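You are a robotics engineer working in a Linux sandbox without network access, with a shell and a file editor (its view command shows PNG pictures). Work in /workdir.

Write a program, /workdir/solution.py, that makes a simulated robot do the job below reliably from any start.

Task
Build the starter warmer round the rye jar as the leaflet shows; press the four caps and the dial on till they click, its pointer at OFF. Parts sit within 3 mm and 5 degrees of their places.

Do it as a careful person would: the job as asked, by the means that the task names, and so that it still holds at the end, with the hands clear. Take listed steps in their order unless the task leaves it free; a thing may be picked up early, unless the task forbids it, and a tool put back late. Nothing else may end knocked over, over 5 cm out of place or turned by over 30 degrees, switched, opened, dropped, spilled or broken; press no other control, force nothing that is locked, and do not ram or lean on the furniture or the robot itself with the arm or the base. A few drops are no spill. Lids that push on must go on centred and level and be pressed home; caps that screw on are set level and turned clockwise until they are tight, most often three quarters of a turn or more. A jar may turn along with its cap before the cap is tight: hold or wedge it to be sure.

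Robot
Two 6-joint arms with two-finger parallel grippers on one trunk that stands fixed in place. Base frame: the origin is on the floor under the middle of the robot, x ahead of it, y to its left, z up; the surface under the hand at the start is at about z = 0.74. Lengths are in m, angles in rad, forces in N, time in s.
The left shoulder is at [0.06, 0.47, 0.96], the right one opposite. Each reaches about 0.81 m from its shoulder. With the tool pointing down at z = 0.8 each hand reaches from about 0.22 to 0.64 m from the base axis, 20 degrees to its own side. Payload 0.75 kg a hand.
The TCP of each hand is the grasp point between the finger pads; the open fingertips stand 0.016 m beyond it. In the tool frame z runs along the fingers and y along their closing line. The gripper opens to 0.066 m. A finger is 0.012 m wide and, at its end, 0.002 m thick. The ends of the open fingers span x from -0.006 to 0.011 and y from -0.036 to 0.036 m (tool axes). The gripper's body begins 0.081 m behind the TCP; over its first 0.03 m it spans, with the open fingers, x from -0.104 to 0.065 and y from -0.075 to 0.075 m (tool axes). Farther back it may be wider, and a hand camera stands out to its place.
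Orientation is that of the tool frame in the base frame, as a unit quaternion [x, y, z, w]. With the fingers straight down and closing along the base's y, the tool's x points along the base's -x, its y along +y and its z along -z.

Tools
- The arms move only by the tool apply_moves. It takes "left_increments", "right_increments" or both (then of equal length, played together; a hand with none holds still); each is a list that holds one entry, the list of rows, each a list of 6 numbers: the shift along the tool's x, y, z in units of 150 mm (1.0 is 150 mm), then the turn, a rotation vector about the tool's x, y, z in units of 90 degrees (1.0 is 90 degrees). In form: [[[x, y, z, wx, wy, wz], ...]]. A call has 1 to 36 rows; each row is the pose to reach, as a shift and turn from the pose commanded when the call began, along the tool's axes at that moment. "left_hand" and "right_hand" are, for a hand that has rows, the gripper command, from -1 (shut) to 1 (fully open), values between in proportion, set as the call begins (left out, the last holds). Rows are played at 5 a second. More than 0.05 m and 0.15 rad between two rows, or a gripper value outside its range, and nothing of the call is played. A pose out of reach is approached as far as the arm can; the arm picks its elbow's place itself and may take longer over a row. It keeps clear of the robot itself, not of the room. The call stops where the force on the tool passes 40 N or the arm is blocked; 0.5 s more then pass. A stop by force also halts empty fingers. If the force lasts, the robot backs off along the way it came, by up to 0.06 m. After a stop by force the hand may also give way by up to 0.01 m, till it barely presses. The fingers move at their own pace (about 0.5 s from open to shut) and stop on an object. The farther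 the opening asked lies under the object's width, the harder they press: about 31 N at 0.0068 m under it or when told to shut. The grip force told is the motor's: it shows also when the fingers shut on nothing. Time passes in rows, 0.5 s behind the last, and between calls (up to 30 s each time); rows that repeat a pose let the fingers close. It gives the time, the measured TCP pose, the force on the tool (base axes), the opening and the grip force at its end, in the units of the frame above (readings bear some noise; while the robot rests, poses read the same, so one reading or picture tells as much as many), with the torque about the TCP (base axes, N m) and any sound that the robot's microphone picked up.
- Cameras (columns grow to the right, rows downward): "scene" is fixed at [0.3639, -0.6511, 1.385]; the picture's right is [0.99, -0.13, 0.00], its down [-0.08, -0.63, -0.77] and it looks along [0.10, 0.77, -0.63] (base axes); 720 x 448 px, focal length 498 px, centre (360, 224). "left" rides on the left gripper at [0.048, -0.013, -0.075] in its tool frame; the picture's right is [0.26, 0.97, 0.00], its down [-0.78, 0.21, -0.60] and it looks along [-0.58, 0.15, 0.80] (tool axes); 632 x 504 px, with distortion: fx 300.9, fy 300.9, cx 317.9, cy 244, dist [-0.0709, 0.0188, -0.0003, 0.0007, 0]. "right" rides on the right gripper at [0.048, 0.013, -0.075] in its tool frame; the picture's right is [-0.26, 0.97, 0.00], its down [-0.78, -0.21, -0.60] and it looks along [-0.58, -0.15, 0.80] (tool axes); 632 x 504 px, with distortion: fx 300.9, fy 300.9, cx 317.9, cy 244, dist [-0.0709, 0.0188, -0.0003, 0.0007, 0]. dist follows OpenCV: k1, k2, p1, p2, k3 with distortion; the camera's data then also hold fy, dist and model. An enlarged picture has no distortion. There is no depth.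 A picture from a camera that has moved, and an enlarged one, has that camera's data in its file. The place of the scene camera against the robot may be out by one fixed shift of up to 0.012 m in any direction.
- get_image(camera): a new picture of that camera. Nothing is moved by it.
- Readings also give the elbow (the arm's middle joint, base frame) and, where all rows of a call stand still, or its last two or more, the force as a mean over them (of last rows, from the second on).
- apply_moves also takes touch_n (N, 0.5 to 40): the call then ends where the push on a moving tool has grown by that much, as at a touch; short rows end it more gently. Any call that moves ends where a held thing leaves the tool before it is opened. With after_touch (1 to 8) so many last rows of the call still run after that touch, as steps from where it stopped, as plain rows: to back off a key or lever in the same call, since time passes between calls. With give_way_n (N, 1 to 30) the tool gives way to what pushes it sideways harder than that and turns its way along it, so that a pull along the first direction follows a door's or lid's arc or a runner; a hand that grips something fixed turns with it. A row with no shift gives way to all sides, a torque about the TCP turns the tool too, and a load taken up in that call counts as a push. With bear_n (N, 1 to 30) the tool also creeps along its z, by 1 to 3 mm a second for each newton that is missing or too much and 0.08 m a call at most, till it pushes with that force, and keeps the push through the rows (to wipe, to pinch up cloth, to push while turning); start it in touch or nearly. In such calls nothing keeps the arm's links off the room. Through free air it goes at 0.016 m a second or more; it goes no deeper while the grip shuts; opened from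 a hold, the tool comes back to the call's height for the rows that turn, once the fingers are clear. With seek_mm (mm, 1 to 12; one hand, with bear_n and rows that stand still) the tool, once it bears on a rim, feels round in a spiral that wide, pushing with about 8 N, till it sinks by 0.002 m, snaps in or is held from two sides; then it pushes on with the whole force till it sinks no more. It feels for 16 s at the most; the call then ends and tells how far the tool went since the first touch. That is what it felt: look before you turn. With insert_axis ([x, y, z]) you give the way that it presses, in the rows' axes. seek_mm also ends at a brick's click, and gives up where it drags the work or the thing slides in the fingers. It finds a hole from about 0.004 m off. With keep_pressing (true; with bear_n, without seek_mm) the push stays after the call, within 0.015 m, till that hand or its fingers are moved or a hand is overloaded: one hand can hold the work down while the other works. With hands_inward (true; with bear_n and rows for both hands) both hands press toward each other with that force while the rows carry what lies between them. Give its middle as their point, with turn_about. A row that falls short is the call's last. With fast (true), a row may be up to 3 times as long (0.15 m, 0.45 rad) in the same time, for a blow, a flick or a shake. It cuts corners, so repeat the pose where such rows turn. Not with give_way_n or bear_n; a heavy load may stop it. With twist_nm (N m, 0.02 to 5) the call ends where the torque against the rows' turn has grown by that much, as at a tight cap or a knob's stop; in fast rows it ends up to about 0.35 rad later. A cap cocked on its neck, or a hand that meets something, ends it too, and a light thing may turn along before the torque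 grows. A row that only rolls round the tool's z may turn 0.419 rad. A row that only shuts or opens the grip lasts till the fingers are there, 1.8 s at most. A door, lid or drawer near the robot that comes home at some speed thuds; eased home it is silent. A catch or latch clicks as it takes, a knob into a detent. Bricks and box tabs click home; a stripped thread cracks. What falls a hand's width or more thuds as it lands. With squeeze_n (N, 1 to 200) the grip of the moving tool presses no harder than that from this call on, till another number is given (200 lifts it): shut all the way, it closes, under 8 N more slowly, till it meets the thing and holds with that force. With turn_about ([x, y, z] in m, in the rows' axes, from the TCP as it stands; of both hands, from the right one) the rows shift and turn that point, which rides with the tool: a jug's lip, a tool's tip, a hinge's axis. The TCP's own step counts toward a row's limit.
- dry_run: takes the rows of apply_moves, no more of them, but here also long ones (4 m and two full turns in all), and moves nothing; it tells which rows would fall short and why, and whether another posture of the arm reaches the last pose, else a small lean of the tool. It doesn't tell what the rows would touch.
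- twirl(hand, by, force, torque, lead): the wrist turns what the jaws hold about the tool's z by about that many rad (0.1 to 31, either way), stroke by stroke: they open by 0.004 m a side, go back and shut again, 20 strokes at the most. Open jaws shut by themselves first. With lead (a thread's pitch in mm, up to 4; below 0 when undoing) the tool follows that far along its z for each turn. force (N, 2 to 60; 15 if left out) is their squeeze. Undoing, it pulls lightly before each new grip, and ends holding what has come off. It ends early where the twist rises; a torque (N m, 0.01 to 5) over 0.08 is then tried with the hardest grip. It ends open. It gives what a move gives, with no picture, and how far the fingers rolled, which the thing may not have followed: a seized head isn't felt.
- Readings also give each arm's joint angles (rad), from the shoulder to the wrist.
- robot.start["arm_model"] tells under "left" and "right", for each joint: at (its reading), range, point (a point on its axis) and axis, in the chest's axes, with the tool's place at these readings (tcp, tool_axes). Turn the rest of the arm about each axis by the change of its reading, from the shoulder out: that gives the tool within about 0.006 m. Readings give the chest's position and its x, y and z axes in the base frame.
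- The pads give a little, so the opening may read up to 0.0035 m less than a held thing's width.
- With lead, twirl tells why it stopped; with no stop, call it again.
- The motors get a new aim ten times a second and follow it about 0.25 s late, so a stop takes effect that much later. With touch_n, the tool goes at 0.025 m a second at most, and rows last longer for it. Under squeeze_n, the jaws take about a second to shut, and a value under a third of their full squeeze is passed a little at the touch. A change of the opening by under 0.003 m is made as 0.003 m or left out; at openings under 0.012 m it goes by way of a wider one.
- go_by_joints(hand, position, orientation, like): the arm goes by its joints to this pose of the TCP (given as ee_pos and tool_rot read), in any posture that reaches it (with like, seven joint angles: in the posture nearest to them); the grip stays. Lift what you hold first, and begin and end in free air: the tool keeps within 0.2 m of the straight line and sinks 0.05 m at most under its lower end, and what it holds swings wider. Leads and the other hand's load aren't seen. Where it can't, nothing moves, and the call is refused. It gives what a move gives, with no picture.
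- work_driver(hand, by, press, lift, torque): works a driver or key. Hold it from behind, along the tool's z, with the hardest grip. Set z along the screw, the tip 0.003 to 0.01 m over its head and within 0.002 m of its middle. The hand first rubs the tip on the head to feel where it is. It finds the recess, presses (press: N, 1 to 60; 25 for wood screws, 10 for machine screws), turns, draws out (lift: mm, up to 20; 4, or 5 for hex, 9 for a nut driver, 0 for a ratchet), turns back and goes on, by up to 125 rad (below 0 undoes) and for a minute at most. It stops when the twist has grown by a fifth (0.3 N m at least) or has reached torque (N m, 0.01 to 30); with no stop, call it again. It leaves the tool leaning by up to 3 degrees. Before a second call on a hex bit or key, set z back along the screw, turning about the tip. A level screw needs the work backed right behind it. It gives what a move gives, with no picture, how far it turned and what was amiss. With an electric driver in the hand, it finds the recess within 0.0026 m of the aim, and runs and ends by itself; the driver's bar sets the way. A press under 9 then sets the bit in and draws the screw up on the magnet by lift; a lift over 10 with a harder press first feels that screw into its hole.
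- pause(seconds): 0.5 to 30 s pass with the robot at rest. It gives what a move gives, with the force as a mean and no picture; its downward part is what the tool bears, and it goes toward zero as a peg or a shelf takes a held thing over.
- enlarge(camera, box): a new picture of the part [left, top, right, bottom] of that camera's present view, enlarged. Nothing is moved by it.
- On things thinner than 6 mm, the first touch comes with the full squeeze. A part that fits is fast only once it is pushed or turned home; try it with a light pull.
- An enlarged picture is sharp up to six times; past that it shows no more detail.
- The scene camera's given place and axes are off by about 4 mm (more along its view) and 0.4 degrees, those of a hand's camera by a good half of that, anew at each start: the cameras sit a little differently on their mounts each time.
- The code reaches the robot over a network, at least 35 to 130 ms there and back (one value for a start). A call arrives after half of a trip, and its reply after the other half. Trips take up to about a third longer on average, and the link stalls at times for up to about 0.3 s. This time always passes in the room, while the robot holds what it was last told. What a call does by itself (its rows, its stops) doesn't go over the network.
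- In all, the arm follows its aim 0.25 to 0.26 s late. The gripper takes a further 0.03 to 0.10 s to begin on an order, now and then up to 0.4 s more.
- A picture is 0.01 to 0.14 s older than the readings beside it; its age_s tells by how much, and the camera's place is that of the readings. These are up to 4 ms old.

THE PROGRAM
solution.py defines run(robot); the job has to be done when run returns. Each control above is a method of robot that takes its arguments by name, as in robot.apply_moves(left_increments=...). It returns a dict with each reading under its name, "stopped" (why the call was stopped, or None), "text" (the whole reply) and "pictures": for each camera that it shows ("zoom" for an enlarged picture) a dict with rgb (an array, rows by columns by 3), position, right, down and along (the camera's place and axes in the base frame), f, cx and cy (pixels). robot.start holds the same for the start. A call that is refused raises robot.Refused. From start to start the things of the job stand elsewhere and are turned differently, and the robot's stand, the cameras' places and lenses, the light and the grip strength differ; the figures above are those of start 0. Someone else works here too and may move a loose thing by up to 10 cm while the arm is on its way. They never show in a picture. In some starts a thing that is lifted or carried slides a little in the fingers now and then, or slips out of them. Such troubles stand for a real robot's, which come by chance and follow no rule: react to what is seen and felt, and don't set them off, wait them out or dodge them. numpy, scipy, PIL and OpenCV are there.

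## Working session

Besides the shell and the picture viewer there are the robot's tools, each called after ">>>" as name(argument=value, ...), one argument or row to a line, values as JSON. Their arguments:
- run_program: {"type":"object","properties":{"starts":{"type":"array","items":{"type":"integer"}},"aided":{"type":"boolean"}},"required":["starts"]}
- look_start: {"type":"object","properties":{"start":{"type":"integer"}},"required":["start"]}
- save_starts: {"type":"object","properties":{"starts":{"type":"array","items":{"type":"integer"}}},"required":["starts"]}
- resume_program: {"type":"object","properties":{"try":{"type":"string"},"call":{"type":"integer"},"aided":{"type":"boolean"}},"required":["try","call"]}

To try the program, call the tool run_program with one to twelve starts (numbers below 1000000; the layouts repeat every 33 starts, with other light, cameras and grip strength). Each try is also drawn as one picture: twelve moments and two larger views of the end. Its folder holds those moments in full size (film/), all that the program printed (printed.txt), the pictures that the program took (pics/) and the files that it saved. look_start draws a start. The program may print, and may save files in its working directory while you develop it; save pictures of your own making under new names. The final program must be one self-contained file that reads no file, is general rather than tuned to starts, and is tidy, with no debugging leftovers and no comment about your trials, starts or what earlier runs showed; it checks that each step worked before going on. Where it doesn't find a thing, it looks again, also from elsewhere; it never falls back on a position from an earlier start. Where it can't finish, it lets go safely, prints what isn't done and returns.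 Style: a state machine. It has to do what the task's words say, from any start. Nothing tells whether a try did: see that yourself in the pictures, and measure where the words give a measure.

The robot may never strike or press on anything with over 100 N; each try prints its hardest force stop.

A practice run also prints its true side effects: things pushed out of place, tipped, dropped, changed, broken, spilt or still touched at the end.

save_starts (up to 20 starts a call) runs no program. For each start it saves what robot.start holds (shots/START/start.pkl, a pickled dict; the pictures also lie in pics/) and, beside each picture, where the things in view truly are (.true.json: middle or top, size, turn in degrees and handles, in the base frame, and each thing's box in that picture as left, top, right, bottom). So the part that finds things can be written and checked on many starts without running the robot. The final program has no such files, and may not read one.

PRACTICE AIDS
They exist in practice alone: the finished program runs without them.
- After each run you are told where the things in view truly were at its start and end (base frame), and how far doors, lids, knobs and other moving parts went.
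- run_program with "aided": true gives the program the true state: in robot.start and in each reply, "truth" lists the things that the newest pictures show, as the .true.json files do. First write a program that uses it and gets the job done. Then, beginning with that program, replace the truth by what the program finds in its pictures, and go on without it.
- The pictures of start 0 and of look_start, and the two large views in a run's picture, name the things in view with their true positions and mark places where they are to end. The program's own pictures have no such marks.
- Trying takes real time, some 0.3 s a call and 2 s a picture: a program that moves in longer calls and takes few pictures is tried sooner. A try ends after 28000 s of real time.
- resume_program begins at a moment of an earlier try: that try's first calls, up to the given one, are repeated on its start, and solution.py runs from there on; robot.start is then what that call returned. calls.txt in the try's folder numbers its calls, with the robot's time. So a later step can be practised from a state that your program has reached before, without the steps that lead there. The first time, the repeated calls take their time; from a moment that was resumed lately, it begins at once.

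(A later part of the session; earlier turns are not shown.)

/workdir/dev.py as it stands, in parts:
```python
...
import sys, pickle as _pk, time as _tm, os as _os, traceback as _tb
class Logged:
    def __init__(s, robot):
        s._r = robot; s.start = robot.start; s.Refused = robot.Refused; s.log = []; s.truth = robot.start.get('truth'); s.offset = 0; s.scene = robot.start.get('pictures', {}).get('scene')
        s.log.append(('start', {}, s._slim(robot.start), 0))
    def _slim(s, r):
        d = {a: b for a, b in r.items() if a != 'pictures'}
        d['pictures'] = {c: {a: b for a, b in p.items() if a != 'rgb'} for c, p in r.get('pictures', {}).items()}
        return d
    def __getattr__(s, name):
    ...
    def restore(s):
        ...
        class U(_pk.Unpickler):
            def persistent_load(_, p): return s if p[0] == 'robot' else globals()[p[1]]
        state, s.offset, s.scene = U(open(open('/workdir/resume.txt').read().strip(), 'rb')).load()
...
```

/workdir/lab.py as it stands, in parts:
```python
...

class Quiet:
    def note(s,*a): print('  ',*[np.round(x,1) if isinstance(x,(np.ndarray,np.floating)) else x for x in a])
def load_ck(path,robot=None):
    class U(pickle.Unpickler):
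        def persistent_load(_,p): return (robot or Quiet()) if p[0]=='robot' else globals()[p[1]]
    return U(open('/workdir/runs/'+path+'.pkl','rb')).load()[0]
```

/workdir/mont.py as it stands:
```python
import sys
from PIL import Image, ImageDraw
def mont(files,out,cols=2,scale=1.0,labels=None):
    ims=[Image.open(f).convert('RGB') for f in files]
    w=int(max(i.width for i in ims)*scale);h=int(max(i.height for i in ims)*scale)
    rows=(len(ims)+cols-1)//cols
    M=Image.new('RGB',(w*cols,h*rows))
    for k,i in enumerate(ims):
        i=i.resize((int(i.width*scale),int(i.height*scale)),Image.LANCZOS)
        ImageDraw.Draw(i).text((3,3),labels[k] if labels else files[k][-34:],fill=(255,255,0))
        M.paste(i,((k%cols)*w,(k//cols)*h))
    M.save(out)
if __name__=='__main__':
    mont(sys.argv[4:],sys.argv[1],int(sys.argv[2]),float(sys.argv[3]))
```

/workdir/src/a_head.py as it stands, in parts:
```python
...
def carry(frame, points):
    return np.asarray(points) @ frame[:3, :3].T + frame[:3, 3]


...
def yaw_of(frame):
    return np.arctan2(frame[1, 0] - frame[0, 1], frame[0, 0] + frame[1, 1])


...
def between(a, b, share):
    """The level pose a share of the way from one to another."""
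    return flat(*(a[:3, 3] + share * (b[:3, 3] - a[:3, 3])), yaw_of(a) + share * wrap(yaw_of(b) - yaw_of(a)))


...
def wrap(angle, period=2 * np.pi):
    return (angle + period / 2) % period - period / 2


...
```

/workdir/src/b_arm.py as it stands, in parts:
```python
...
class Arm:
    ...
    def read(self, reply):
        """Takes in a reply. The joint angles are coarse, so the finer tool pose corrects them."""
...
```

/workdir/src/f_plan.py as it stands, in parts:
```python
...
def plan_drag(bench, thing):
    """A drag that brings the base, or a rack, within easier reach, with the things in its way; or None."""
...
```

```bash
cd /workdir; cut -c1-260 runs/022_start0/trace.txt
```

```text
@56 111s arrange
drag base left tilt -0 cost 1.6 [0.349 0.06 ] -> [0.339 0.05 ] 0
   sight base [  1.8   1.8  -0.4   0.2  -0.5 -18.4] 0.19 8
Setback: the base is not where it was.
@59 138s recover
@67 150s arrange
drag base left tilt -0 cost 0.4 [0.312 0.088] -> [0.312 0.048] 0
   sight base [-0.3 -0.8  0.9 -0.6  0.3 -1.9] 0.97 38
   glide -0.5,-0.1,7/1 -0.9,0.4,5/2 -0.7,0.2,5/2 -0.6,0.1,4/3 1.7,-2.5,4/1 0.7,-0.5,3/2 0.7,0.6,2/1 0.6,0.8,-1/1
   sight base [-0.   0.3 -0.   0.   0.2 -0.5] 1.0 20
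   grip [-0.9  0.8 -0.1 -6.7  6.6 -4.1] 9.6
   drag [  7.2  -2.9   0.    0.    0.  -27.4] [-4.2 14.1  5.8] 9.6
   drag [ 8.3 -4.6  0.   0.   0.  -2.7] [-3.6 17.6 12.3] 9.6
   drag [-1.1 -3.4  0.   0.   0.  14.6] [-2.3 16.9  9.3] 9.6
@89 172s arrange
@106 218s choose
pick dial left tilt -5 cost 0.5 [0.326 0.363] -> [0.405 0.086] 121
   sight dial [  0.7   0.2   1.   -2.    0.6 -25.1] 1.0 86
   glide 0.0,0.7,7/2 -0.4,1.0,5/2 -0.6,1.1,5/2 -0.6,1.2,4/2 -0.1,-0.4,3/2 -0.1,0.1,2/2 -0.2,0.0,-1/3
   sight dial [-0.   0.1 -0.1 -1.3  0.   9.5] 0.92 79
   grip [ 0.1 -0.1 -0.  -1.5 -0.4 15.8] 25.8
   hold [ -0.2  -0.2   0.   -0.  -12.9  -1.9] 0.98 55
   base [-0.5 -0.1  0.5 -0.8  0.5 -2.5] 0.89 62
   hold [ 0.2 -0.  -0.1 -0.3 -7.1  3.6] 0.98 55
   base [-0.3  0.2  1.  -0.8  0.4  0.4] 0.9 54
   glide -0.5,2.1,16/2 -1.3,2.7,13/0 -0.5,2.0,12/1 -0.2,1.7,11/2 -0.4,1.5,10/3 0.3,-0.3,9/8
   down 7.3 [0.  2.1 8.2]
   hold [ 0.2 -0.  -0.2  0.7 -6.8  5.2] 0.98 55
   base [ 0.1  0.   0.2 -1.1  0.5 -1.5] 0.89 56
   glide 1.2,-0.5,22/1 1.1,-0.2,22/1 0.9,0.3,21/-1 1.2,-0.1,20/2 0.4,0.6,18/1 -0.1,0.4,16/1 -0.3,0.0,14/2 -0.5,0.2,13/1 -0.7,0.3,11/4
   down 8.7 [0.9 0.1 3.7]
   hold [ 0.1  0.   0.  -0.4 -3.7  5.8] 0.98 55
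   base [ 0.1 -0.1  0.4 -1.   0.4  1. ] 0.89 55
   glide 1.5,1.0,21/1 1.8,0.6,19/2 0.2,0.2,16/1 -0.2,-0.0,15/2 -0.5,0.4,14/2 -0.4,0.6,12/3 -0.0,0.3,11/5 0.8,-0.0,10/6
   down 8.5 [-2.2  4.2  5.7]
   hold [ 0.1 -0.  -0.  -0.6 -3.3  4.4] 0.98 55
   base [ 0.1  0.1  0.1 -0.6  0.3 -0.2] 0.89 58
   glide 1.0,-0.1,25/1 1.1,-0.2,24/2 1.0,-0.4,24/2 0.6,-0.9,23/3 -0.1,-0.0,20/1 -1.1,0.5,18/1 0.3,0.2,17/1 0.1,0.2,15/1 0.4,-0.2,14/2 1.0,-0.6,12/9
   down 10.5 [2.4 0.4 8.7]
   hold [ 0.   0.   0.1 -0.7 -1.5  4.2] 0.98 55
   base [-0.3 -0.3  0.4 -0.9  0.4  0.8] 0.89 54
   glide 0.2,-1.1,23/-0 0.8,-0.8,23/2
   down 20.5 [ 1.3 -1.5  2.1]
   hold [ 0.1 -0.1 -0.1 -1.2 -2.   1.4] 0.98 56
   base [ 0.1  0.5  0.4 -0.8  0.4 -0.9] 0.88 56
   glide 1.9,1.1,24/2 0.8,0.2,21/2 0.5,0.2,19/2 0.5,0.3,17/2 0.2,0.6,15/2 0.1,0.6,13/2 -0.0,0.8,12/7
   down 10.3 [0.3 2.  7.1]
   hold [-0.   0.   0.1 -0.6 -0.8  3.1] 0.96 55
   base [-0.1 -0.1  0.2 -0.8  0.4  0.3] 0.89 56
   glide -0.4,-0.4,21/0 -0.3,0.4,21/1 0.9,-0.3,20/1 0.6,-0.1,19/2 1.6,-0.7,17/2 0.8,0.0,15/1 -0.1,0.7,13/2 -0.5,0.8,12/3
   down 10.1 [-0.7  2.6  2.7]
   hold [ 0.1 -0.  -0.1 -0.4 -1.5  1.4] 0.96 55
   base [ 0.3 -0.   0.1 -0.4  0.3  0.2] 0.88 53
   glide -0.9,-1.3,21/1 -0.8,-1.2,20/1 0.3,-1.1,20/1 0.2,-0.0,18/2
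   down 15.8 [ 2.1 -2.4  2. ]
Setback: the dial does not go into its place.
@202 307s recover
   hold [-0.1  0.  -0.   0.8 -1.2  4. ] 1.0 57
@218 328s arrange
@218 328s choose
pick dial left tilt -5 cost 0.5 [0.327 0.363] -> [0.405 0.085] 121
   glide -0.4,-1.0,10/1 -0.1,0.2,8/2 -1.1,0.5,6/2 -1.2,0.8,4/2 0.4,1.1,4/1 0.8,0.2,4/2 0.5,-0.2,4/1 -0.6,-0.1,2/4 0.2,-1.1,2/11
   sight dial [-0.   0.2  1.  -2.  -0.3 33.8] 1.0 86
   glide 0.8,0.5,8/2 0.1,0.7,6/0 -0.6,1.0,4/2 -0.8,1.0,4/2 -0.3,0.1,2/2 0.9,-0.3,2/2 0.5,-0.5,-0/3
   sight dial [-0.1 -0.2 -0.2 -1.4  0.4 14.8] 0.95 82
   grip [-0.4  0.  -0.8 -3.8  1.2  7.8] 25.8
   hold [ -0.1  -0.2  -0.1   0.6 -11.8   1.6] 1.0 56
   base [-0.2 -0.1  0.3 -0.9  0.4  0.5] 0.87 62
   hold [ 0.2  0.  -0.1  0.6 -6.7  5.5] 1.0 56
   base [-0.  -0.2  0.6 -1.1  0.5 -0.6] 0.89 55
   glide -0.5,-0.4,20/1 0.3,0.5,19/1 0.3,0.8,17/1 -0.4,1.1,15/2 -1.6,0.2,15/1 -1.8,0.3,15/2 0.2,-0.0,13/2 0.3,-0.2,12/2 0.6,0.1,11/2 0.5,0.0,10/4
   down 8.3 [-0.3  1.1  3.9]
   hold [-0.  -0.1  0.  -1.5 -0.3  2.4] 0.96 54
   base [ 0.1  0.2  0.1 -0.7  0.4 -0.4] 0.89 58
   glide 0.4,0.1,23/1 0.9,0.0,23/1 1.8,-0.9,23/1 1.5,-0.8,21/2
   down 19.1 [ 1.7 -0.9  2.4]
   hold [ 0.1  0.  -0.1 -0.5 -3.5  3. ] 1.0 56
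   base [-0.3 -0.2  0.8 -1.3  0.5  0.6] 0.88 58
   glide 3.2,0.9,23/1 0.1,1.0,19/1 -0.9,0.1,18/1 -0.6,-0.1,16/1 -0.7,0.1,14/1 -1.1,1.2,12/2 0.3,-0.3,11/2 1.7,-0.5,10/2 1.7,-0.1,9/12
   down 7.3 [ 1.7 -0.9 12.1]
   hold [  0.2  -0.    0.    1.  -22.9  -7.2] 0.98 55
   base [ 0.3  0.2  0.3 -0.5  0.4  0.1] 0.88 56
   glide -1.0,1.6,19/1 -1.0,1.4,19/0 -0.1,0.8,19/1
   down 17.1 [-3.   1.8  1.4]
   hold [-0.1  0.   0.2 -1.1 -0.9  1.6] 1.0 56
   base [-0.2 -0.1  1.1 -1.5  0.6  0.2] 0.89 57
   glide -0.8,-1.7,18/2 -0.1,-0.2,17/1 0.3,0.6,15/1 -0.4,1.4,13/2 -0.3,1.6,11/2 -0.3,1.6,11/6 -0.2,-0.6,6/2 -0.7,-0.8,5/1 -0.5,-0.7,3/1 -0.6,-0.9,2/3 -0.3,-1.1,1/7 -0.2,-1.2,1/8
   down -0.6 [-1.5  1.7  8.4]
   bear 10 [ 6.3 -6.1 14.3] [-0.2  0.2 -0.3]
   bear 16 [ 7.  -6.9 17.5] [-0.5  0.6 -0.2]
   [289 393.4s] heard: snap
   bear 22 [ 5.  -5.6 19.5] [-0.4  1.  -1.2]
   base [ 0.5  0.1  0.2 -1.   0.6  0.5] 0.93 84
   check [ 0.1  0.  -0.1 21.2  0.   9.2] 0.94 81
@294 398s choose
pick heat plate left tilt -0 cost 0.0 [0.338 0.22 ] -> [0.314 0.045] -27
   sight heat plate [0.4 0.2 0.1 0.4 1.1 0. ] 1.0 72
   glide 0.4,0.4,8/1 -0.3,0.7,7/2 -1.1,0.9,5/2 -1.1,0.6,4/2 1.2,-1.4,3/1 1.2,-0.9,3/1 0.9,-0.6,3/1 -1.0,0.3,3/1 -1.1,1.4,1/2 -0.6,-0.2,1/2 -0.7,0.1,-1/2
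   sight heat plate [-0.1 -0.  -0.1 -0.   1.2  0. ] 0.89 64
   grip [ 0.6 -0.1  0.4 -0.7 -0.9 -5.6] 56.7
   hold [-0.1 -0.3  0.1 -0.7 13.7  0. ] 0.38 22
   base [ 0.6  0.2  0.1 -0.1 -1.   3.5] 0.99 127
   hold [ 0.   0.  -0.1  2.6  8.1 -0.2] 0.45 26
   base [-0.2 -0.1  0.2 -0.3 -0.6  0.3] 1.0 127
   glide -0.9,1.9,9/1 -0.5,0.3,8/0 -0.0,-0.3,8/2 -0.6,-0.5,6/1 -0.4,-0.9,4/2 -0.4,-0.6,2/2 -0.2,-0.2,2/10
   down -0.3 [ 1.2 -1.3  9.8]
   base [ 0.2  0.2 -0.3  0.2 -1.   0. ] 0.98 130
   check [ 0.3  0.2 -0.3 15.7 -0.   0. ] 0.69 50
@327 430s choose
pick jar right tilt 25 cost 3.4 [ 0.546 -0.018] -> [0.314 0.045] 3
   sight jar [-1.5 -1.2  0.8  3.4 -3.3  8.3] 0.94 101
   glide -2.1,0.0,5/1 -2.0,0.9,5/2 -1.6,0.1,5/1 -0.6,-0.9,4/1 -0.1,-0.9,3/1 -0.7,-0.1,2/0 -1.1,-0.4,2/1 -0.1,1.1,1/1 -0.2,-0.0,-1/2
   sight jar [-0.   0.1 -0.1  2.6 -3.4 18.7] 0.94 102
   grip [  0.3   0.1   0.1   6.5 -24.8  16.9] 52.8
   hold [ -0.2   0.8  -0.3   1.1 -24.1  -3.6] 0.94 82
   base [ 0.2 -0.1 -0.   0.2  0.3 -2.5] 0.92 91
   hold [-0.  -0.   0.   1.2 -0.3 -2.5] 0.94 82
   base [0.1 0.  0.3 0.4 0.3 0.1] 0.97 94
   glide 0.6,0.5,13/-1 1.6,1.1,12/0 1.8,0.5,10/-0 0.9,0.2,8/1 -0.8,-0.3,4/0 -0.9,-0.5,4/-1 0.6,-1.0,4/1 0.7,-0.8,3/1 -0.4,-0.2,3/-0 -0.6,-0.5,2/2 0.2,0.8,2/1 0.6,1.8,2/5
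   down -0.2 [-0.7 -1.5  4.6]
   base [-0.1 -0.2  0.2  0.2  0.2 -0.8] 0.92 101
   check [ 2.  -0.8  1.1 15.   0.   0. ] 0.97 105
@364 469s choose
pick post left tilt 5 cost 0.1 [0.598 0.345] -> [ 0.367 -0.001] -86
   sight post [ 0.3 -1.  -1.4  0.2 -0.2  5. ] 0.92 66
   glide -1.7,-0.1,8/1 -0.7,-0.2,6/2 -0.4,-0.4,4/2 1.0,-0.5,3/2 -0.4,0.1,1/0 -0.9,0.2,-2/0
   sight post [ 0.1 -0.1 -0.9 -0.6 -1.  -0.1] 0.85 61
   grip [ 1.2  0.1  2.   1.2 -7.9 -7.8] 15.299999999999999
   hold [ 0.4 -0.1 -0.5  4.5 -2.3 12.1] 0.95 101
   base [-0.2  0.5  0.1 -0.4 -0.3  2.1] 0.95 84
   hold [ 0.1 -0.1 -0.1  0.8 -0.7  7.2] 0.89 94
   base [ 0.2  0.   0.4 -0.3 -0.2  0.3] 1.0 85
   glide 1.6,2.1,29/2 2.0,-0.2,27/2 -1.4,2.2,23/0 -0.5,-0.1,22/1 -0.3,-0.3,22/1 -0.3,-0.4,20/1 0.6,-0.8,17/2 0.6,-1.0,14/3 0.4,-0.7,8/2 0.4,-0.7,7/2 0.4,-0.8,5/2 0.3,-0.8,2/2 0.6,-0.7,0/2
   down -1.6 [-0.2 -0.5  2.2]
   base [-0.3 -0.1 -0.3 -0.8 -0.5  0.2] 1.0 101
   check [-0.8 -0.5 -2.2  1.7  0.   9.7] 0.99 70
@399 509s choose
pick post left tilt -0 cost 0.0 [0.548 0.345] -> [ 0.266 -0.008] -86
   sight post [-0.4  0.6  1.5  0.6 -1.6 30. ] 0.68 51
   glide -0.8,-1.2,7/2 -1.3,-0.9,4/2 -0.5,0.0,3/2 -0.3,0.3,1/2 0.0,0.3,0/1
   sight post [  0.3  -1.7  -0.7  -0.   -0.2 -15.6] 0.88 63
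   grip [  1.7   0.   -2.4   3.1   2.4 -25.3] 15.0
   hold [ 0.6 -0.2 -0.4  4.2  7.3 15.5] 0.87 92
   base [-0.1 -0.   0.1 -0.5 -1.2 -0.9] 0.77 83
   hold [-0.1  0.  -0.  -5.2 -7.8 13.4] 0.88 93
   base [ 1.2  0.3 -0.2 -1.1 -2.1 -0.5] 0.77 68
   glide 2.1,2.0,24/1 1.7,1.9,24/-0 0.5,1.8,23/-1 0.2,1.3,23/2 0.6,-2.8,22/2 0.5,-2.1,20/5 0.5,-1.4,18/1 0.4,-1.3,17/2 0.6,-1.3,12/1 0.8,-1.4,8/2 0.6,-1.4,7/2 0.7,-1.2,5/2 0.7,-1.4,3/2 0.6,-1.5,1/4 0.8,-1.7,1/11
   down -1.3 [ 1.3 -3.  11.1]
   base [-1.  -0.5  0.1  1.6  1.7  1.9] 0.76 117
   check [-0.4 -0.4 -2.5  1.7  0.   7. ] 0.89 64
@434 547s choose
pick post left tilt -0 cost 0.0 [0.498 0.346] -> [0.36  0.098] -86
   sight post [-0.2 -0.2 -1.   0.8  0.2  7. ] 0.86 62
   glide 1.7,0.1,10/2 0.9,0.3,8/2 -0.1,0.7,4/1 -0.1,0.8,4/2 -0.1,0.8,4/1 -0.2,0.8,4/1 -0.0,0.9,2/3 0.6,0.8,1/2 1.1,0.5,1/1 -0.3,0.9,-1/2
   sight post [ 0.3 -0.2 -1.1 -0.2 -1.6  4.3] 0.85 61
   grip [0.5 0.7 1.  0.4 6.1 7.7] 15.299999999999999
   hold [ 0.3  0.1 -0.3 15.8 10.   4.7] 0.88 93
   base [-0.2  0.1  0.3 -0.1 -0.1  0. ] 0.9 88
   hold [-0.1  0.1  0.1  1.5  2.3  2.4] 0.89 94
   base [-0.1  0.   0.1  0.2 -0.2 -0.1] 0.93 87
   glide 1.5,0.4,30/1 0.1,-0.8,30/1 -0.1,-0.3,28/2 -0.6,0.3,27/2 -0.1,0.2,25/2 0.1,0.0,23/2 -0.0,-0.6,21/1 0.8,-0.4,20/3 1.1,-0.5,20/10
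   down 17.7 [ 0.4  1.3 10.3]
   hold [-0.   0.  -0.2 -3.9 -6.7 -4.7] 0.91 96
   base [ 0.6 -0.7 -1.3 -0.3  0.1  0.3] 0.91 93
   glide 0.1,-3.4,34/0 -0.1,-1.8,33/1 -0.1,0.4,30/0 -0.2,0.6,29/1 -0.2,0.8,28/2 0.1,0.3,26/1 0.8,-0.5,24/1 0.5,0.3,23/2 -0.4,0.3,22/2 -0.5,-0.6,20/2
   down 18.1 [ 1.  -0.8  2.3]
   hold [ 0.1 -0.1  0.1  3.1 10.6  5.4] 0.84 89
   base [-0.6  0.8 -0.  -0.  -0.1 -1. ] 0.91 86
   glide -1.0,1.2,29/1 -0.9,1.3,28/1 -0.3,0.6,26/1 -0.1,0.4,24/1 0.3,0.2,23/0 0.3,-0.3,21/2 0.3,-1.1,21/4
   down 18.9 [-0.7 -0.7  3.9]
   hold [-0.   0.1 -0.1 -2.9 -7.  -6.3] 0.92 98
   base [ 0.2 -0.2  0.1  0.1 -0.1  0.8] 0.91 93
   glide 2.3,-2.8,33/1 2.5,-1.5,34/0 2.1,-1.5,33/2
   down 31.3 [ 1.  -1.4  1.7]
   hold [ 0.1 -0.1 -0.2 -1.6 -1.4  0.5] 0.92 98
   base [-0.1 -0.1  0.1 -0.  -0.2  0.4] 0.9 91
   glide 0.9,0.2,32/2 0.7,-0.9,30/2 0.4,-0.6,28/2 0.6,-0.7,26/2 -1.1,1.5,24/1 -2.0,1.9,22/1 0.5,-1.1,22/1 0.6,-1.0,21/4 0.9,-0.6,21/6 0.6,-0.2,18/0 0.5,0.2,15/2 0.8,-0.1,12/2 0.3,-0.1,7/2 0.5,0.2,6/2 0.5,0.0,3/2 0.5,0.3,1/2 0.6,0.1,1/4 0.6,-0.1,0/10
   down -1.6 [ 1.4 -0.2 10.1]
   base [-0.4  0.3 -0.1 -0.5  0.3 -0.9] 0.91 167
   check [-0.1 -0.2 -1.9  3.   0.   3.8] 0.97 70
@518 624s choose
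pick post left tilt -0 cost 0.0 [0.448 0.346] -> [0.26  0.092] -86
   sight post [ 0.  -0.1 -0.8  1.  -1.1  7.5] 0.94 68
   glide -0.3,0.7,9/2 0.3,0.5,6/2 0.5,0.3,5/1 -0.1,-0.5,4/3 0.2,-0.7,2/3 -1.0,-0.3,-1/3
   sight post [-0.2 -0.1 -0.4 -0.4  0.1 -0.9] 0.92 66
   grip [ 1.1 -0.1  1.3  1.8 -1.4 -1.6] 15.0
   hold [ 0.2 -0.3 -0.6 -2.  -2.4  4.8] 0.92 97
   base [ 0.4 -0.3 -0.  -0.5 -2.2  0.5] 0.68 93
   hold [-0.   0.  -0.1 -1.1 -1.4 -2.7] 0.89 94
   base [ 0.2 -0.   0.3 -0.8 -2.5  0.4] 0.74 97
   glide 1.2,1.1,28/1 -0.3,0.7,27/2 -0.7,1.1,25/2 -0.5,0.5,23/2 0.0,-0.2,22/2 -0.2,-0.2,20/2 0.0,-0.3,18/1 0.0,-0.7,17/2 -0.1,-0.6,13/2 -0.0,-0.7,9/2 -0.1,-0.6,7/2 -0.1,-0.7,4/1 -0.2,-0.8,4/3 -0.1,-0.8,2/2 0.1,-0.9,1/6 0.2,-1.1,1/14
   down -1.5 [ 1.2 -0.6 14.4]
   base [ 0.2  0.1 -0.4  0.2  1.9 -1.2] 0.75 153
   check [-0.4 -0.8 -2.8  2.4  0.   8.5] 0.96 67
@555 663s choose
pick pane left tilt -10 cost 0.8 [0.432 0.235] -> [ 0.316 -0.004] -82
   sight pane [ 0.3 -1.1 -0.1  0.1  0.1 -1.4] 0.86 51
   glide 0.7,-0.6,7/3 0.1,0.5,3/1 0.4,1.1,3/2 0.2,1.2,2/2 0.1,1.5,-0/2
   sight pane [ 0.2 -0.2 -0.1  0.   0.1 -0.4] 0.88 44
   grip [ 1.3 -0.3  0.5  7.8  8.2 -2.7] 1.8
   hold [ 0.  -0.3 -0.1 -0.   0.   0.3] 0.26 18
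   base [-0.2  0.  -0.1  0.6 -1.3 -1.3] 0.73 170
   hold [-0.  -0.3 -0.1 -0.  -0.   0.4] 0.27 19
   base [-0.4 -0.1  0.6  0.7 -1.1  1.3] 0.72 160
   glide -0.2,0.3,99/1 -0.0,-0.2,97/1 -0.3,-0.5,96/2 -0.6,-0.4,96/0 0.7,-0.1,96/0 0.4,0.6,93/2 0.0,0.8,89/2 0.3,0.2,87/2 0.8,-1.2,86/1 0.6,-1.0,82/2 0.1,-0.0,77/2 -0.1,-0.5,75/2 0.3,-1.3,71/2 -0.2,0.2,66/2 0.2,-1.0,63/1 0.4,-1.2,59/2 -0.1,-0.2,55/3 -0.3,-0.0,5
   down -0.9 [ 1.7 -3.1  6.8]
   base [-0.2 -0.5 -0.5  1.6  0.5  3.2] 0.44 68
   check [-0.   0.1 -0.   1.7  0.  -4.6] 0.0 0
Setback: the pane is not in its place.
@607 714s recover
Traceback (most recent call last):
  File "solution.py", line 1989, in run
    try: dev_run(robot)
  File "solution.py", line 2006, in dev_run
    try: job.run(getattr(job,name))
  File "solution.py", line 1758, in run
    state = state()
  File "solution.py", line 1912, in recover
    bench.relocate(bench.carrier(lost) or lost)
  File "solution.py", line 1337, in relocate
    found = views and self.find(type(thing), views, WORKSPACE, 1, self.bodies(thing, *thing.riders))
  File "solution.py", line 1302, in find
    for _, frame in candidates(kind, views, area, count, others):
  File "solution.py", line 1047, in candidates
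    grid = Grid(*area, np.clip(kind.radius / 40, 0.0015, 0.004))
AttributeError: type object 'Pane' has no attribute 'radius'
```

```bash
cd /workdir && cut -c1-240 runs/022_start2/trace.txt
```

```text
@56 115s arrange
drag pane left tilt -0 cost 0.1 [0.489 0.176] -> [0.474 0.176] 0
   sight pane [-0.7 -0.9  0.1  0.1 -0.   1.1] 0.89 49
   glide -0.6,0.9,6/3 -0.9,0.3,4/1 -0.9,0.5,1/1 -1.1,0.4,-0/2
   sight pane [ 0.1  0.2 -0.7  0.1  0.2 -2.2] 0.79 38
   grip [ 0.7 -0.7 -0.6 -3.1  2.1 -1. ] 1.9
   drag [-0.3 -5.1 -0.   0.   0.  -1.2] [ 8.7 -3.6  1.8] 1.9
   drag [ 1.2 -1.9 -0.   0.   0.  -2.2] [ 8.4 -3.7  0.8] 1.9
@71 154s arrange
pick cap left tilt -0 cost 0.7 [ 0.346 -0.011] -> [0.304 0.156] 0
   sight cap [-0.4  0.5  0.4 -0.   0.5 -3.5] 0.98 57
   glide -0.1,1.5,5/2 0.2,1.2,4/1 0.1,0.7,1/0 -0.2,0.8,1/2 -0.1,0.5,0/2
   sight cap [-0.  -0.2  0.4 -0.1  0.4 -8.9] 0.97 56
   grip [ 0.6  0.2 -0.5 -2.   1.  -9.7] 16.6
   hold [-0.1 -0.2  0.1  0.3 -0.3  0. ] 1.0 11
@96 182s arrange
drag base left tilt 5 cost 5.8 [ 0.472 -0.041] -> [0.352 0.039] -60
   glide -1.3,1.6,4/2 1.5,-1.8,3/1 0.6,-1.0,3/2 0.5,-0.9,3/1 -0.5,0.4,3/2 -1.0,0.8,2/4 1.2,-1.1,2/4 1.3,-1.2,2/12
   sight base [ 0.6 -0.   0.5 -2.2 -3.8 -1.4] 0.96 74
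Setback: the base is in the way of the fingers.
@102 191s recover
@106 196s arrange
drag base left tilt 5 cost 6.0 [ 0.472 -0.04 ] -> [0.342 0.03 ] -75
   glide -0.6,2.3,6/4 0.4,1.8,6/12
   sight base [ 0.1  0.9  0.2 -2.5 -3.4 -2.4] 0.95 84
   glide 0.2,0.2,7/0 0.5,-0.0,5/0 0.5,-0.1,5/1 -0.2,-0.3,3/2 0.3,-1.0,2/2 -0.5,-0.6,1/3 -0.9,-0.5,0/2
   sight base [-0.2  0.4 -0.1  0.1  1.1  0.5] 0.98 52
   grip [-0.2 -1.  -0.6  0.   1.3 -1.6] 9.6
   drag [-4.1 -0.   0.   0.   0.  43.2] [ 6.9 -9.7 -1. ] 9.9
   drag [-4.9 -2.9  0.   0.   0.  56.2] [ 7.  -9.5 -0.9] 10.6
Setback: the base does not follow the hand.
@125 215s recover
@131 225s arrange
drag base right tilt -0 cost 4.8 [ 0.434 -0.013] -> [0.334 0.027] -60
   sight base [-0.2  0.2  0.4 -0.  -0.3 -3.6] 0.91 42
   glide -0.7,-0.1,5/5 0.2,0.0,5/6 0.3,0.0,5/4 0.8,0.6,4/4 0.6,0.8,2/2 0.6,0.8,2/4 0.3,0.8,2/3 0.3,0.8,2/3 0.4,0.8,1/5 0.2,0.8,0/5
   sight base [-0.3 -0.2 -0.5 -0.1 -0.4 -0.4] 1.0 31
   grip [-0.7  0.4 -1.   0.6 -5.7  3.2] 9.6
   drag [-5.   2.2  0.   0.   0.  25.1] [10.2  5.6  0.7] 9.799999999999999
   drag [-3.9  0.3  0.   0.   0.  -6.1] [9.7 4.4 0.4] 9.799999999999999
   drag [ -3.5  -0.9   0.    0.    0.  -13.8] [8.6 2.8 1. ] 9.799999999999999
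   drag [ -1.9  -2.1   0.    0.    0.  -21.3] [10.6  6.5 -1.1] 9.799999999999999
   drag [ -1.8  -1.1   0.    0.    0.  -10. ] [10.1  4.9 -1.7] 9.799999999999999
   drag [-0.6  0.6  0.   0.   0.   2. ] [10.1  7.1 -4.3] 9.799999999999999
   drag [ 0.8  3.1  0.   0.   0.  18. ] [ 8.3  4.6 -2.4] 9.799999999999999
   drag [2.4 4.7 0.  0.  0.  0.7] [ 1.8 -1.3 -5.3] 9.799999999999999
@166 264s arrange
drag base left tilt -0 cost 1.0 [0.33  0.029] -> [0.33  0.049] 0
   sight base [  0.3   2.1   0.    0.2  -0.6 -22.6] 0.89 34
   glide -0.7,0.8,5/4 -0.5,0.8,5/4 -0.5,0.8,5/6 -0.4,0.7,5/4 -0.4,0.6,5/4 -0.3,0.7,5/4 0.5,-0.2,3/2 0.1,-0.7,3/2 -0.1,-0.7,2/2 0.2,0.7,-1/3
   sight base [-0.1 -0.2 -0.6  0.2 -0.4  3.7] 1.0 18
   grip [ -0.3   0.6   0.8  10.6 -10.1   3. ] 9.6
   drag [-5.7  7.   0.   0.   0.   7.3] [  2.7 -10.3  -2.6] 9.799999999999999
   drag [-1.2  5.8  0.   0.   0.  -5.8] [-5.6 -0.6 -0.4] 9.799999999999999
@189 290s arrange
@206 338s choose
pick dial left tilt 15 cost 1.7 [0.417 0.262] -> [0.413 0.091] 14
   sight dial [  1.   -0.8  -0.9  -1.1   0.3 171. ] 0.83 71
   glide -0.0,-1.3,9/2 0.5,-0.7,7/2 0.4,-0.2,6/2 0.3,0.1,4/3 0.8,-0.1,2/3 0.9,0.1,-0/2
   sight dial [-0.9 -0.6 -1.8  0.8 -0.5 17.4] 0.77 68
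   grip [ 0.1 -0.4 -0.7 -2.4 -1.3 10.9] 25.4
   hold [-0.3  0.1  0.3 -3.3 -1.2 -4.1] 0.78 39
   base [-0.3  0.4  0.3 -0.4  0.7 -0.1] 0.92 76
   hold [ 0.1 -0.1 -0.3 -1.5  2.3 -2.9] 0.82 41
   base [ 0.2  0.   0.2 -0.6  0.7  0. ] 0.92 71
   glide 1.3,-0.8,22/2 1.1,-0.6,19/2 0.8,-0.0,16/1 -0.7,1.9,15/1 -0.4,0.7,15/2 -0.9,0.8,13/2 -0.2,0.2,13/2 -0.0,-0.2,10/1 0.4,-0.4,9/6 0.5,-0.2,9/8
   down 7.1 [-2.3  0.1  8.5]
   hold [-0.  -0.  -0.  -1.4  2.9 -1.8] 0.9 45
   base [ 0.2 -0.2 -0.1 -0.6  0.5 -0.6] 0.89 67
   glide 0.4,-1.6,20/0 0.2,-1.2,20/1 0.8,-1.4,20/1 1.2,-1.1,20/1 0.6,-0.4,18/1 0.1,0.1,16/2 0.5,0.6,14/1 0.5,0.8,13/1 0.3,0.6,12/3 0.2,0.8,10/1 -0.1,0.5,8/2 0.2,0.7,5/2 -0.0,0.5,4/2 0.2,0.1,2/2 0.5,-0.0,2/4
   down -0.3 [-1.4  0.   3.7]
   bear 10 [ 2.2 -4.1 15.3] [-0.1  0.3 -0.7]
   [254 389.4s] heard: snap
   bear 16 [ 3.1 -4.5 14.4] [-0.1  0.3 -1.4]
   base [-0.1 -0.   0.2 -0.8  0.7  1.6] 0.95 91
   check [-0.2  0.  -1.4 31.9  0.  80. ] 0.82 72
Setback: the dial does not sit right.
@259 394s recover
@259 394s choose
reseat dial left tilt -0 cost 0.0 [0.414 0.091] -> [0.413 0.091] -5
   sight dial [  0.4  -0.5   1.6   0.9   0.9 -59.8] 0.95 82
   glide 0.2,-0.0,9/2 0.2,0.0,7/2 -0.5,0.6,4/2 -0.3,0.5,2/2 -0.1,0.2,2/0 -0.0,0.2,-0/2
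   sight dial [-0.   0.   0.9  0.1  0.1 -1.7] 0.87 75
   grip [ 0.2  0.1 -0.5  0.  -2.   1.4] 25.4
   bear 10 [ 1.6 -2.5 16.7] [-0.2 -0.  -0.4]
   bear 16 [ 4.3 -4.3 18.3] [-0.2  0.  -1.2]
   bear 22 [ 3.6 -3.3 16.9] [-1.4  1.  -4.5]
   bear 28 [ 8.6 -7.8 28.1] [-1.3  1.1 -4.7]
   base [ 0.7 -0.1  0.  -0.1 -0.1 -0.7] 0.77 63
   check [ 0.1 -0.2 -0.1 29.2  0.  18.5] 0.99 85
Setback: the dial has not clicked.
@281 418s recover
@281 418s choose
reseat dial left tilt -0 cost 0.0 [0.413 0.092] -> [0.413 0.092] -1
   sight dial [  0.4   0.4   0.2   1.1   0.8 -15.6] 0.92 79
   glide 0.1,-0.1,9/2 -0.5,0.5,5/2 -0.8,0.8,4/1 -0.6,0.8,3/1 -0.6,0.8,3/1 0.0,-0.1,3/2 0.5,-0.6,3/1 0.3,-0.5,2/2 -0.3,0.3,-1/2
   sight dial [ 0.  -0.1 -0.2  1.   0.1 -9.9] 0.91 78
   grip [ 0.3 -0.   0.8  0.3  4.1 -7.3] 25.9
   bear 10 [ 6.4 -5.6 17.6] [-0.   0.  -0.3]
   bear 16 [ 6.3 -6.3 16.8] [-0.3  0.3 -0.8]
   bear 22 [ 4.1 -5.9 17.6] [-1.2  0.6 -3.9]
   bear 28 [ 9.3 -8.7 27.1] [-1.4  0.8 -4.2]
   base [-0.5  0.3 -0.  -0.4 -0.1  0.1] 0.95 71
   check [ 0.1 -0.4 -0.  30.1  0.  18.9] 0.98 84
Setback: the dial has not clicked.
@306 443s recover
```

```bash
cd /workdir && python3 - <<'E'
import pickle,numpy as np,collections
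for r in ('022_start0','022_start2'):
    L=pickle.load(open(f'runs/{r}/log.pkl','rb'));d=collections.defaultdict(list)
    for n,k,rep,t in L: d[n].append(t)
    print(r,{n:(len(v),round(sum(v)),round(np.median(v),2)) for n,v in d.items()})
E
ls runs/022_start0; ls runs/022_start0/pics | wc -l; ls runs/022_start0/pics | tail -12; stat -c '%y %n' runs/022_start0/ck_*; stat -c '%y %n' runs/022_start2/ck_*; ls runs/022_start2/pics | tr '\n' ' ' | sed 's/[0-9]*_[a-z]*.json//g'
```

```text
022_start0 {'start': (1, 0, np.float64(0.0)), 'apply_moves': (500, 1051, np.float64(1.61)), 'get_image': (61, 68, np.float64(1.1)), 'enlarge': (53, 56, np.float64(1.02))}
022_start2 {'start': (1, 0, np.float64(0.0)), 'apply_moves': (230, 570, np.float64(1.82)), 'get_image': (32, 38, np.float64(1.15)), 'enlarge': (44, 46, np.float64(1.03))}
calls.txt
ck_106.pkl
ck_202.pkl
ck_218.pkl
ck_294.pkl
ck_327.pkl
ck_364.pkl
ck_399.pkl
ck_434.pkl
ck_518.pkl
ck_555.pkl
ck_56.pkl
ck_59.pkl
ck_607.pkl
ck_67.pkl
ck_89.pkl
film
film.png
log.pkl
pics
printed.txt
solution.py
trace.txt
234
615_left.json
615_left.png
651_left.json
651_left.png
652_zoom.json
652_zoom.png
655_right.json
655_right.png
657_right.json
657_right.png
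659_right.json
659_right.png
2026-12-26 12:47:04.140040014 +0000 runs/022_start0/ck_106.pkl
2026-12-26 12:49:38.800445629 +0000 runs/022_start0/ck_202.pkl
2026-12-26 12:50:11.384031605 +0000 runs/022_start0/ck_218.pkl
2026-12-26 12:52:11.380026216 +0000 runs/022_start0/ck_294.pkl
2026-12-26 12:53:01.292023975 +0000 runs/022_start0/ck_327.pkl
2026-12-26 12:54:06.186468631 +0000 runs/022_start0/ck_364.pkl
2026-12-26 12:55:20.642628035 +0000 runs/022_start0/ck_399.pkl
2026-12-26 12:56:33.462430218 +0000 runs/022_start0/ck_434.pkl
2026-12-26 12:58:57.964123941 +0000 runs/022_start0/ck_518.pkl
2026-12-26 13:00:12.344004617 +0000 runs/022_start0/ck_555.pkl
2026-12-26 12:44:21.932745738 +0000 runs/022_start0/ck_56.pkl
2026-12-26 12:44:44.440438420 +0000 runs/022_start0/ck_59.pkl
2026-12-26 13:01:53.796708801 +0000 runs/022_start0/ck_607.pkl
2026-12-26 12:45:02.862643749 +0000 runs/022_start0/ck_67.pkl
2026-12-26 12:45:41.208467836 +0000 runs/022_start0/ck_89.pkl
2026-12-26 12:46:14.952042223 +0000 runs/022_start2/ck_102.pkl
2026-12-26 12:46:28.612041609 +0000 runs/022_start2/ck_106.pkl
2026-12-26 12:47:04.546696420 +0000 runs/022_start2/ck_125.pkl
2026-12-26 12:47:18.540039367 +0000 runs/022_start2/ck_131.pkl
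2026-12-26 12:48:30.175013398 +0000 runs/022_start2/ck_166.pkl
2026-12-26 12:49:14.379985511 +0000 runs/022_start2/ck_189.pkl
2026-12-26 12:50:35.192030536 +0000 runs/022_start2/ck_206.pkl
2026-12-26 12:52:09.937399316 +0000 runs/022_start2/ck_259.pkl
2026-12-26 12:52:52.200024383 +0000 runs/022_start2/ck_281.pkl
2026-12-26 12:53:30.941283634 +0000 runs/022_start2/ck_306.pkl
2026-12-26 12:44:29.068783097 +0000 runs/022_start2/ck_56.pkl
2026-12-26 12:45:13.936044963 +0000 runs/022_start2/ck_71.pkl
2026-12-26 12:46:00.880042855 +0000 runs/022_start2/ck_96.pkl
 000_left.png  000_right.png  000_scene.png  004_left.png  006_zoom.png  009_zoom.png  011_zoom.png  014_zoom.png  016_zoom.png  019_zoom.png  021_zoom.png  024_zoom.png  028_zoom.png  031_zoom.png  034_zoom.png  037_zoom.png  039_zoom.png  042_zoom.png  044_zoom.png  047_zoom.png  051_left.png  054_left.png  056_left.png  058_left.png  061_left.png  064_right.png  067_right.png  069_right.png  071_right.png  075_zoom.png  083_zoom.png  091_zoom.png  100_zoom.png  104_left.png  119_zoom.png  128_left.png  130_zoom.png  141_zoom.png  144_left.png  147_left.png  149_left.png  155_left.png  159_zoom.png  173_zoom.png  176_right.png  178_right.png  181_right.png  183_right.png  185_right.png  187_right.png  189_right.png  191_right.png  197_zoom.png  211_zoom.png  214_left.png  216_left.png  221_zoom.png  223_zoom.png  225_zoom.png  228_zoom.png  231_zoom.png  233_zoom.png  236_zoom.png  238_zoom.png  241_zoom.png  251_zoom.png  255_left.png  257_left.png  271_left.png  293_left.png  294_zoom.png  296_zoom.png  305_zoom.png  316_left.png  317_zoom.png  319_zoom.png  331_zoom.png  342_left.png  343_zoom.png 
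```

```bash
cd /workdir && ls runs/022_start0/pics/*.png | tail -12 | tr '\n' ' '; python3 mont.py tmp/a.png 3 0.8 runs/022_start2/pics/{144,147,149}_left.png runs/022_start2/pics/296_zoom.png runs/022_start0/pics/{651_left,652_zoom}.png
```

```text
runs/022_start0/pics/578_left.png runs/022_start0/pics/597_left.png runs/022_start0/pics/598_zoom.png runs/022_start0/pics/600_zoom.png runs/022_start0/pics/609_zoom.png runs/022_start0/pics/613_left.png runs/022_start0/pics/615_left.png runs/022_start0/pics/651_left.png runs/022_start0/pics/652_zoom.png runs/022_start0/pics/655_right.png runs/022_start0/pics/657_right.png runs/022_start0/pics/659_right.png 
```

View /workdir/tmp/a.png

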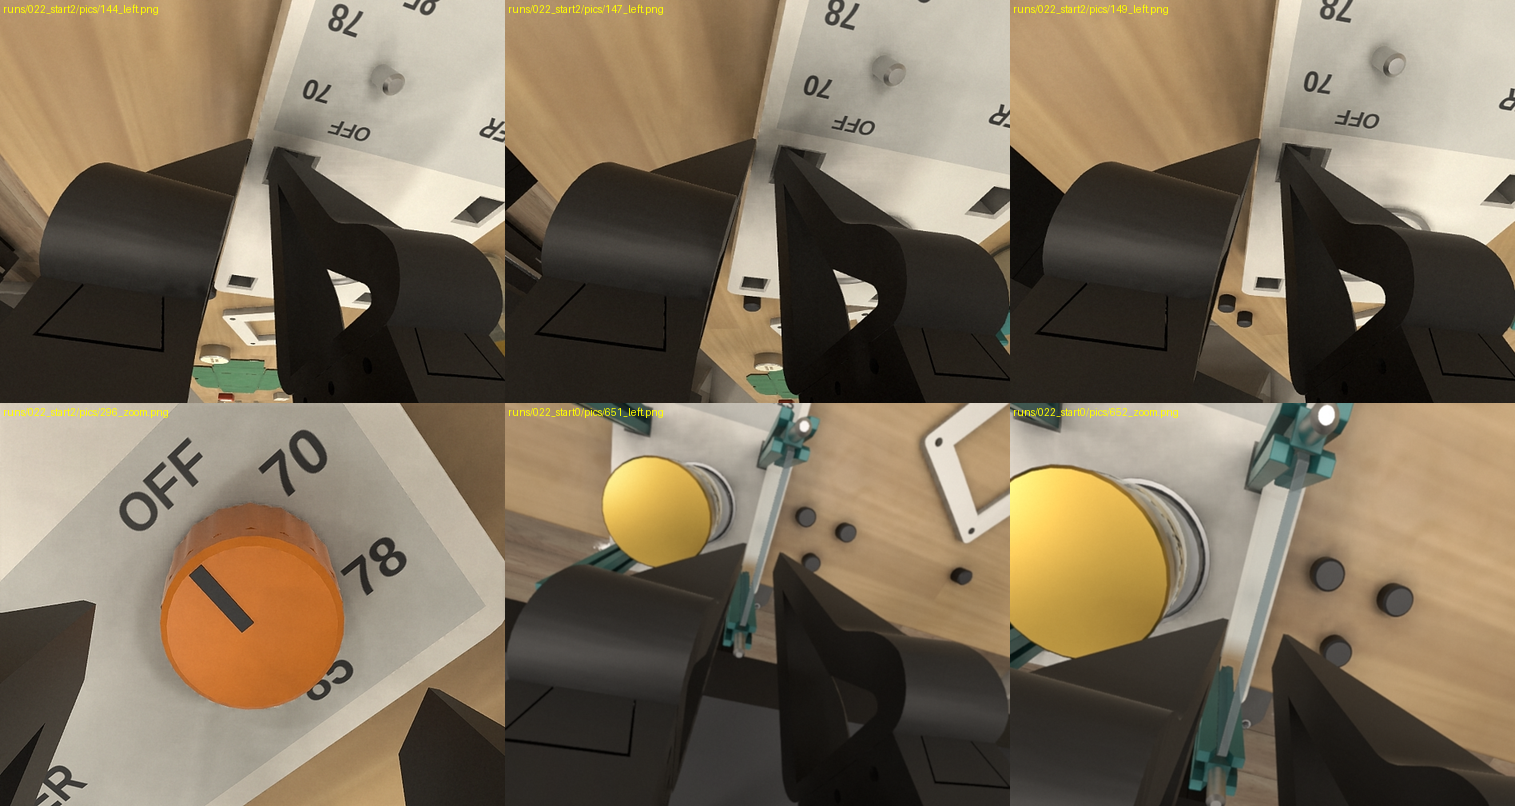

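```bash
cd /workdir && cat > exp/t_tq.py <<'E'
exec(open('/workdir/lab.py').read())
def tau(a,b,hold,c=.065):
    out=[]
    for s in (0,.25,.5,.75,.99):
        f,g=between(a,b,s),between(a,b,s+.01)
        cf,cg=carry(f,[0,-.0285,0]),carry(g,[0,-.0285,0]);v=(cg-cf)[:2];w=wrap(yaw_of(g)-yaw_of(f));r=((f@hold)[:3,3]-cf)[:2]
        out.append((c*c*w-(r[0]*v[1]-r[1]*v[0]))/np.hypot(np.linalg.norm(v),c*w))
    return np.array(out)
for ck,end in(('022_start0/ck_67',89),('022_start2/ck_106',125),('022_start2/ck_131',166),('022_start2/ck_166',189)):
    job,_=load_ck(ck);b=job.bench
    p,way=plan_drag(b,b.base)
    print(ck,p.arm.name,p.hold[:2,3],'tau',tau(b.base.frame,p.target,p.hold)*1e3,tau(b.base.frame,p.target,p.hold,.1)*1e3)
    L=pickle.load(open('/workdir/runs/'+ck.split('/')[0]+'/log.pkl','rb'));n=p.arm.name
    for i in range(int(ck.split('_')[-1]),end):
        r=L[i][2]
        if n+'_opening' in r and r[n+'_opening']<.012: print('   ',i,r[n+'_wrist_force'],r[n+'_ft_torque'],r[n+'_opening'],r[n+'_grasp_force'])
E
python3 exp/t_tq.py
```

```text
Traceback (most recent call last):
  File "/workdir/exp/t_tq.py", line 10, in <module>
    job,_=load_ck(ck);b=job.bench
          ~~~~~~~^^^^
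  File "<string>", line 90, in load_ck
TypeError: Lost.__init__() missing 1 required positional argument: 'how'
```

```bash
cd /workdir && python3 - <<'E'
for f in('lab.py','dev.py'):
    s=open(f).read()
    s=s.replace("else globals()[p[1]]","else _Lost if p[1]=='Lost' else globals()[p[1]]")
    s=s.replace("class Quiet:" if f=='lab.py' else "class Logged:","class _Lost(Lost):\n    def __init__(s,*a): Exception.__init__(s,*a)\n"+("class Quiet:" if f=='lab.py' else "class Logged:"))
    open(f,'w').write(s)
E
python3 exp/t_tq.py
```

```text
022_start0/ck_67 left [ 0.063 -0.051] tau [20.523 20.523 20.523 20.523 20.523] [20.523 20.523 20.523 20.523 20.523]
    81 [-2.3, 3.5, -5.2] [-0.13, -0.27, 0.02] 0.0096 31.0
    82 [-4.2, 14.1, 5.8] [0.01, 0.03, -0.29] 0.0096 31.0
    84 [-3.6, 17.6, 12.3] [0.27, 0.11, -0.35] 0.0096 30.8
    86 [-2.3, 16.9, 9.3] [0.21, 0.01, -0.3] 0.0096 31.2
022_start2/ck_106 left [ 0.063 -0.05 ] tau [-27.354 -50.894 -71.5   -85.441 -91.092] [ -65.912  -85.561 -102.268 -113.424 -117.788]
    119 [-1.8, 3.1, -3.4] [-0.27, -0.06, 0.0] 0.0096 25.8
    120 [6.9, -9.7, -1.0] [-0.11, -0.1, 0.29] 0.0099 26.4
    122 [7.0, -9.5, -0.9] [0.03, -0.04, 0.4] 0.0106 26.4
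    124 [7.4, -9.8, -3.0] [0.23, 0.06, 0.3] 0.0114 25.9
022_start2/ck_131 right [-0.063  0.05 ] tau [19.959 32.19  36.93  34.374 26.143] [-30.503 -20.219 -15.142 -15.461 -20.422]
    148 [2.5, 3.4, 0.8] [-0.1, 0.27, 0.0] 0.0096 26.4
    149 [10.2, 5.6, 0.7] [-0.08, 0.07, 0.32] 0.0098 25.8
    151 [9.7, 4.4, 0.4] [-0.2, 0.17, 0.33] 0.0098 25.5
    153 [8.6, 2.8, 1.0] [-0.17, 0.02, 0.23] 0.0098 26.6
    155 [10.6, 6.5, -1.1] [-0.14, 0.15, 0.0] 0.0098 26.4
    157 [10.1, 4.9, -1.7] [-0.06, 0.09, -0.09] 0.0098 26.1
    159 [10.1, 7.1, -4.3] [-0.08, -0.08, -0.22] 0.0098 26.1
    161 [8.3, 4.6, -2.4] [-0.1, -0.11, -0.1] 0.0098 25.6
    163 [1.8, -1.3, -5.3] [-0.16, -0.1, -0.17] 0.0098 26.1
022_start2/ck_166 left [ 0.063 -0.051] tau [-16.81 -16.81 -16.81 -16.81 -16.81] [-16.81 -16.81 -16.81 -16.81 -16.81]
    166 [1.2, -0.3, 0.5] [0.02, 0.05, 0.0] 0.0 19.6
    167 [2.0, -0.9, -0.6] [-0.03, 0.01, 0.0] 0.0 19.1
    183 [3.5, -4.4, 4.7] [0.21, 0.14, 0.06] 0.0096 25.9
    184 [2.7, -10.3, -2.6] [-0.04, 0.04, 0.12] 0.0098 26.0
    186 [-5.6, -0.6, -0.4] [-0.23, -0.1, 0.1] 0.0098 25.7
```

```bash
cd /workdir && python3 exp/t_lay.py
```

```text
(no output)
```

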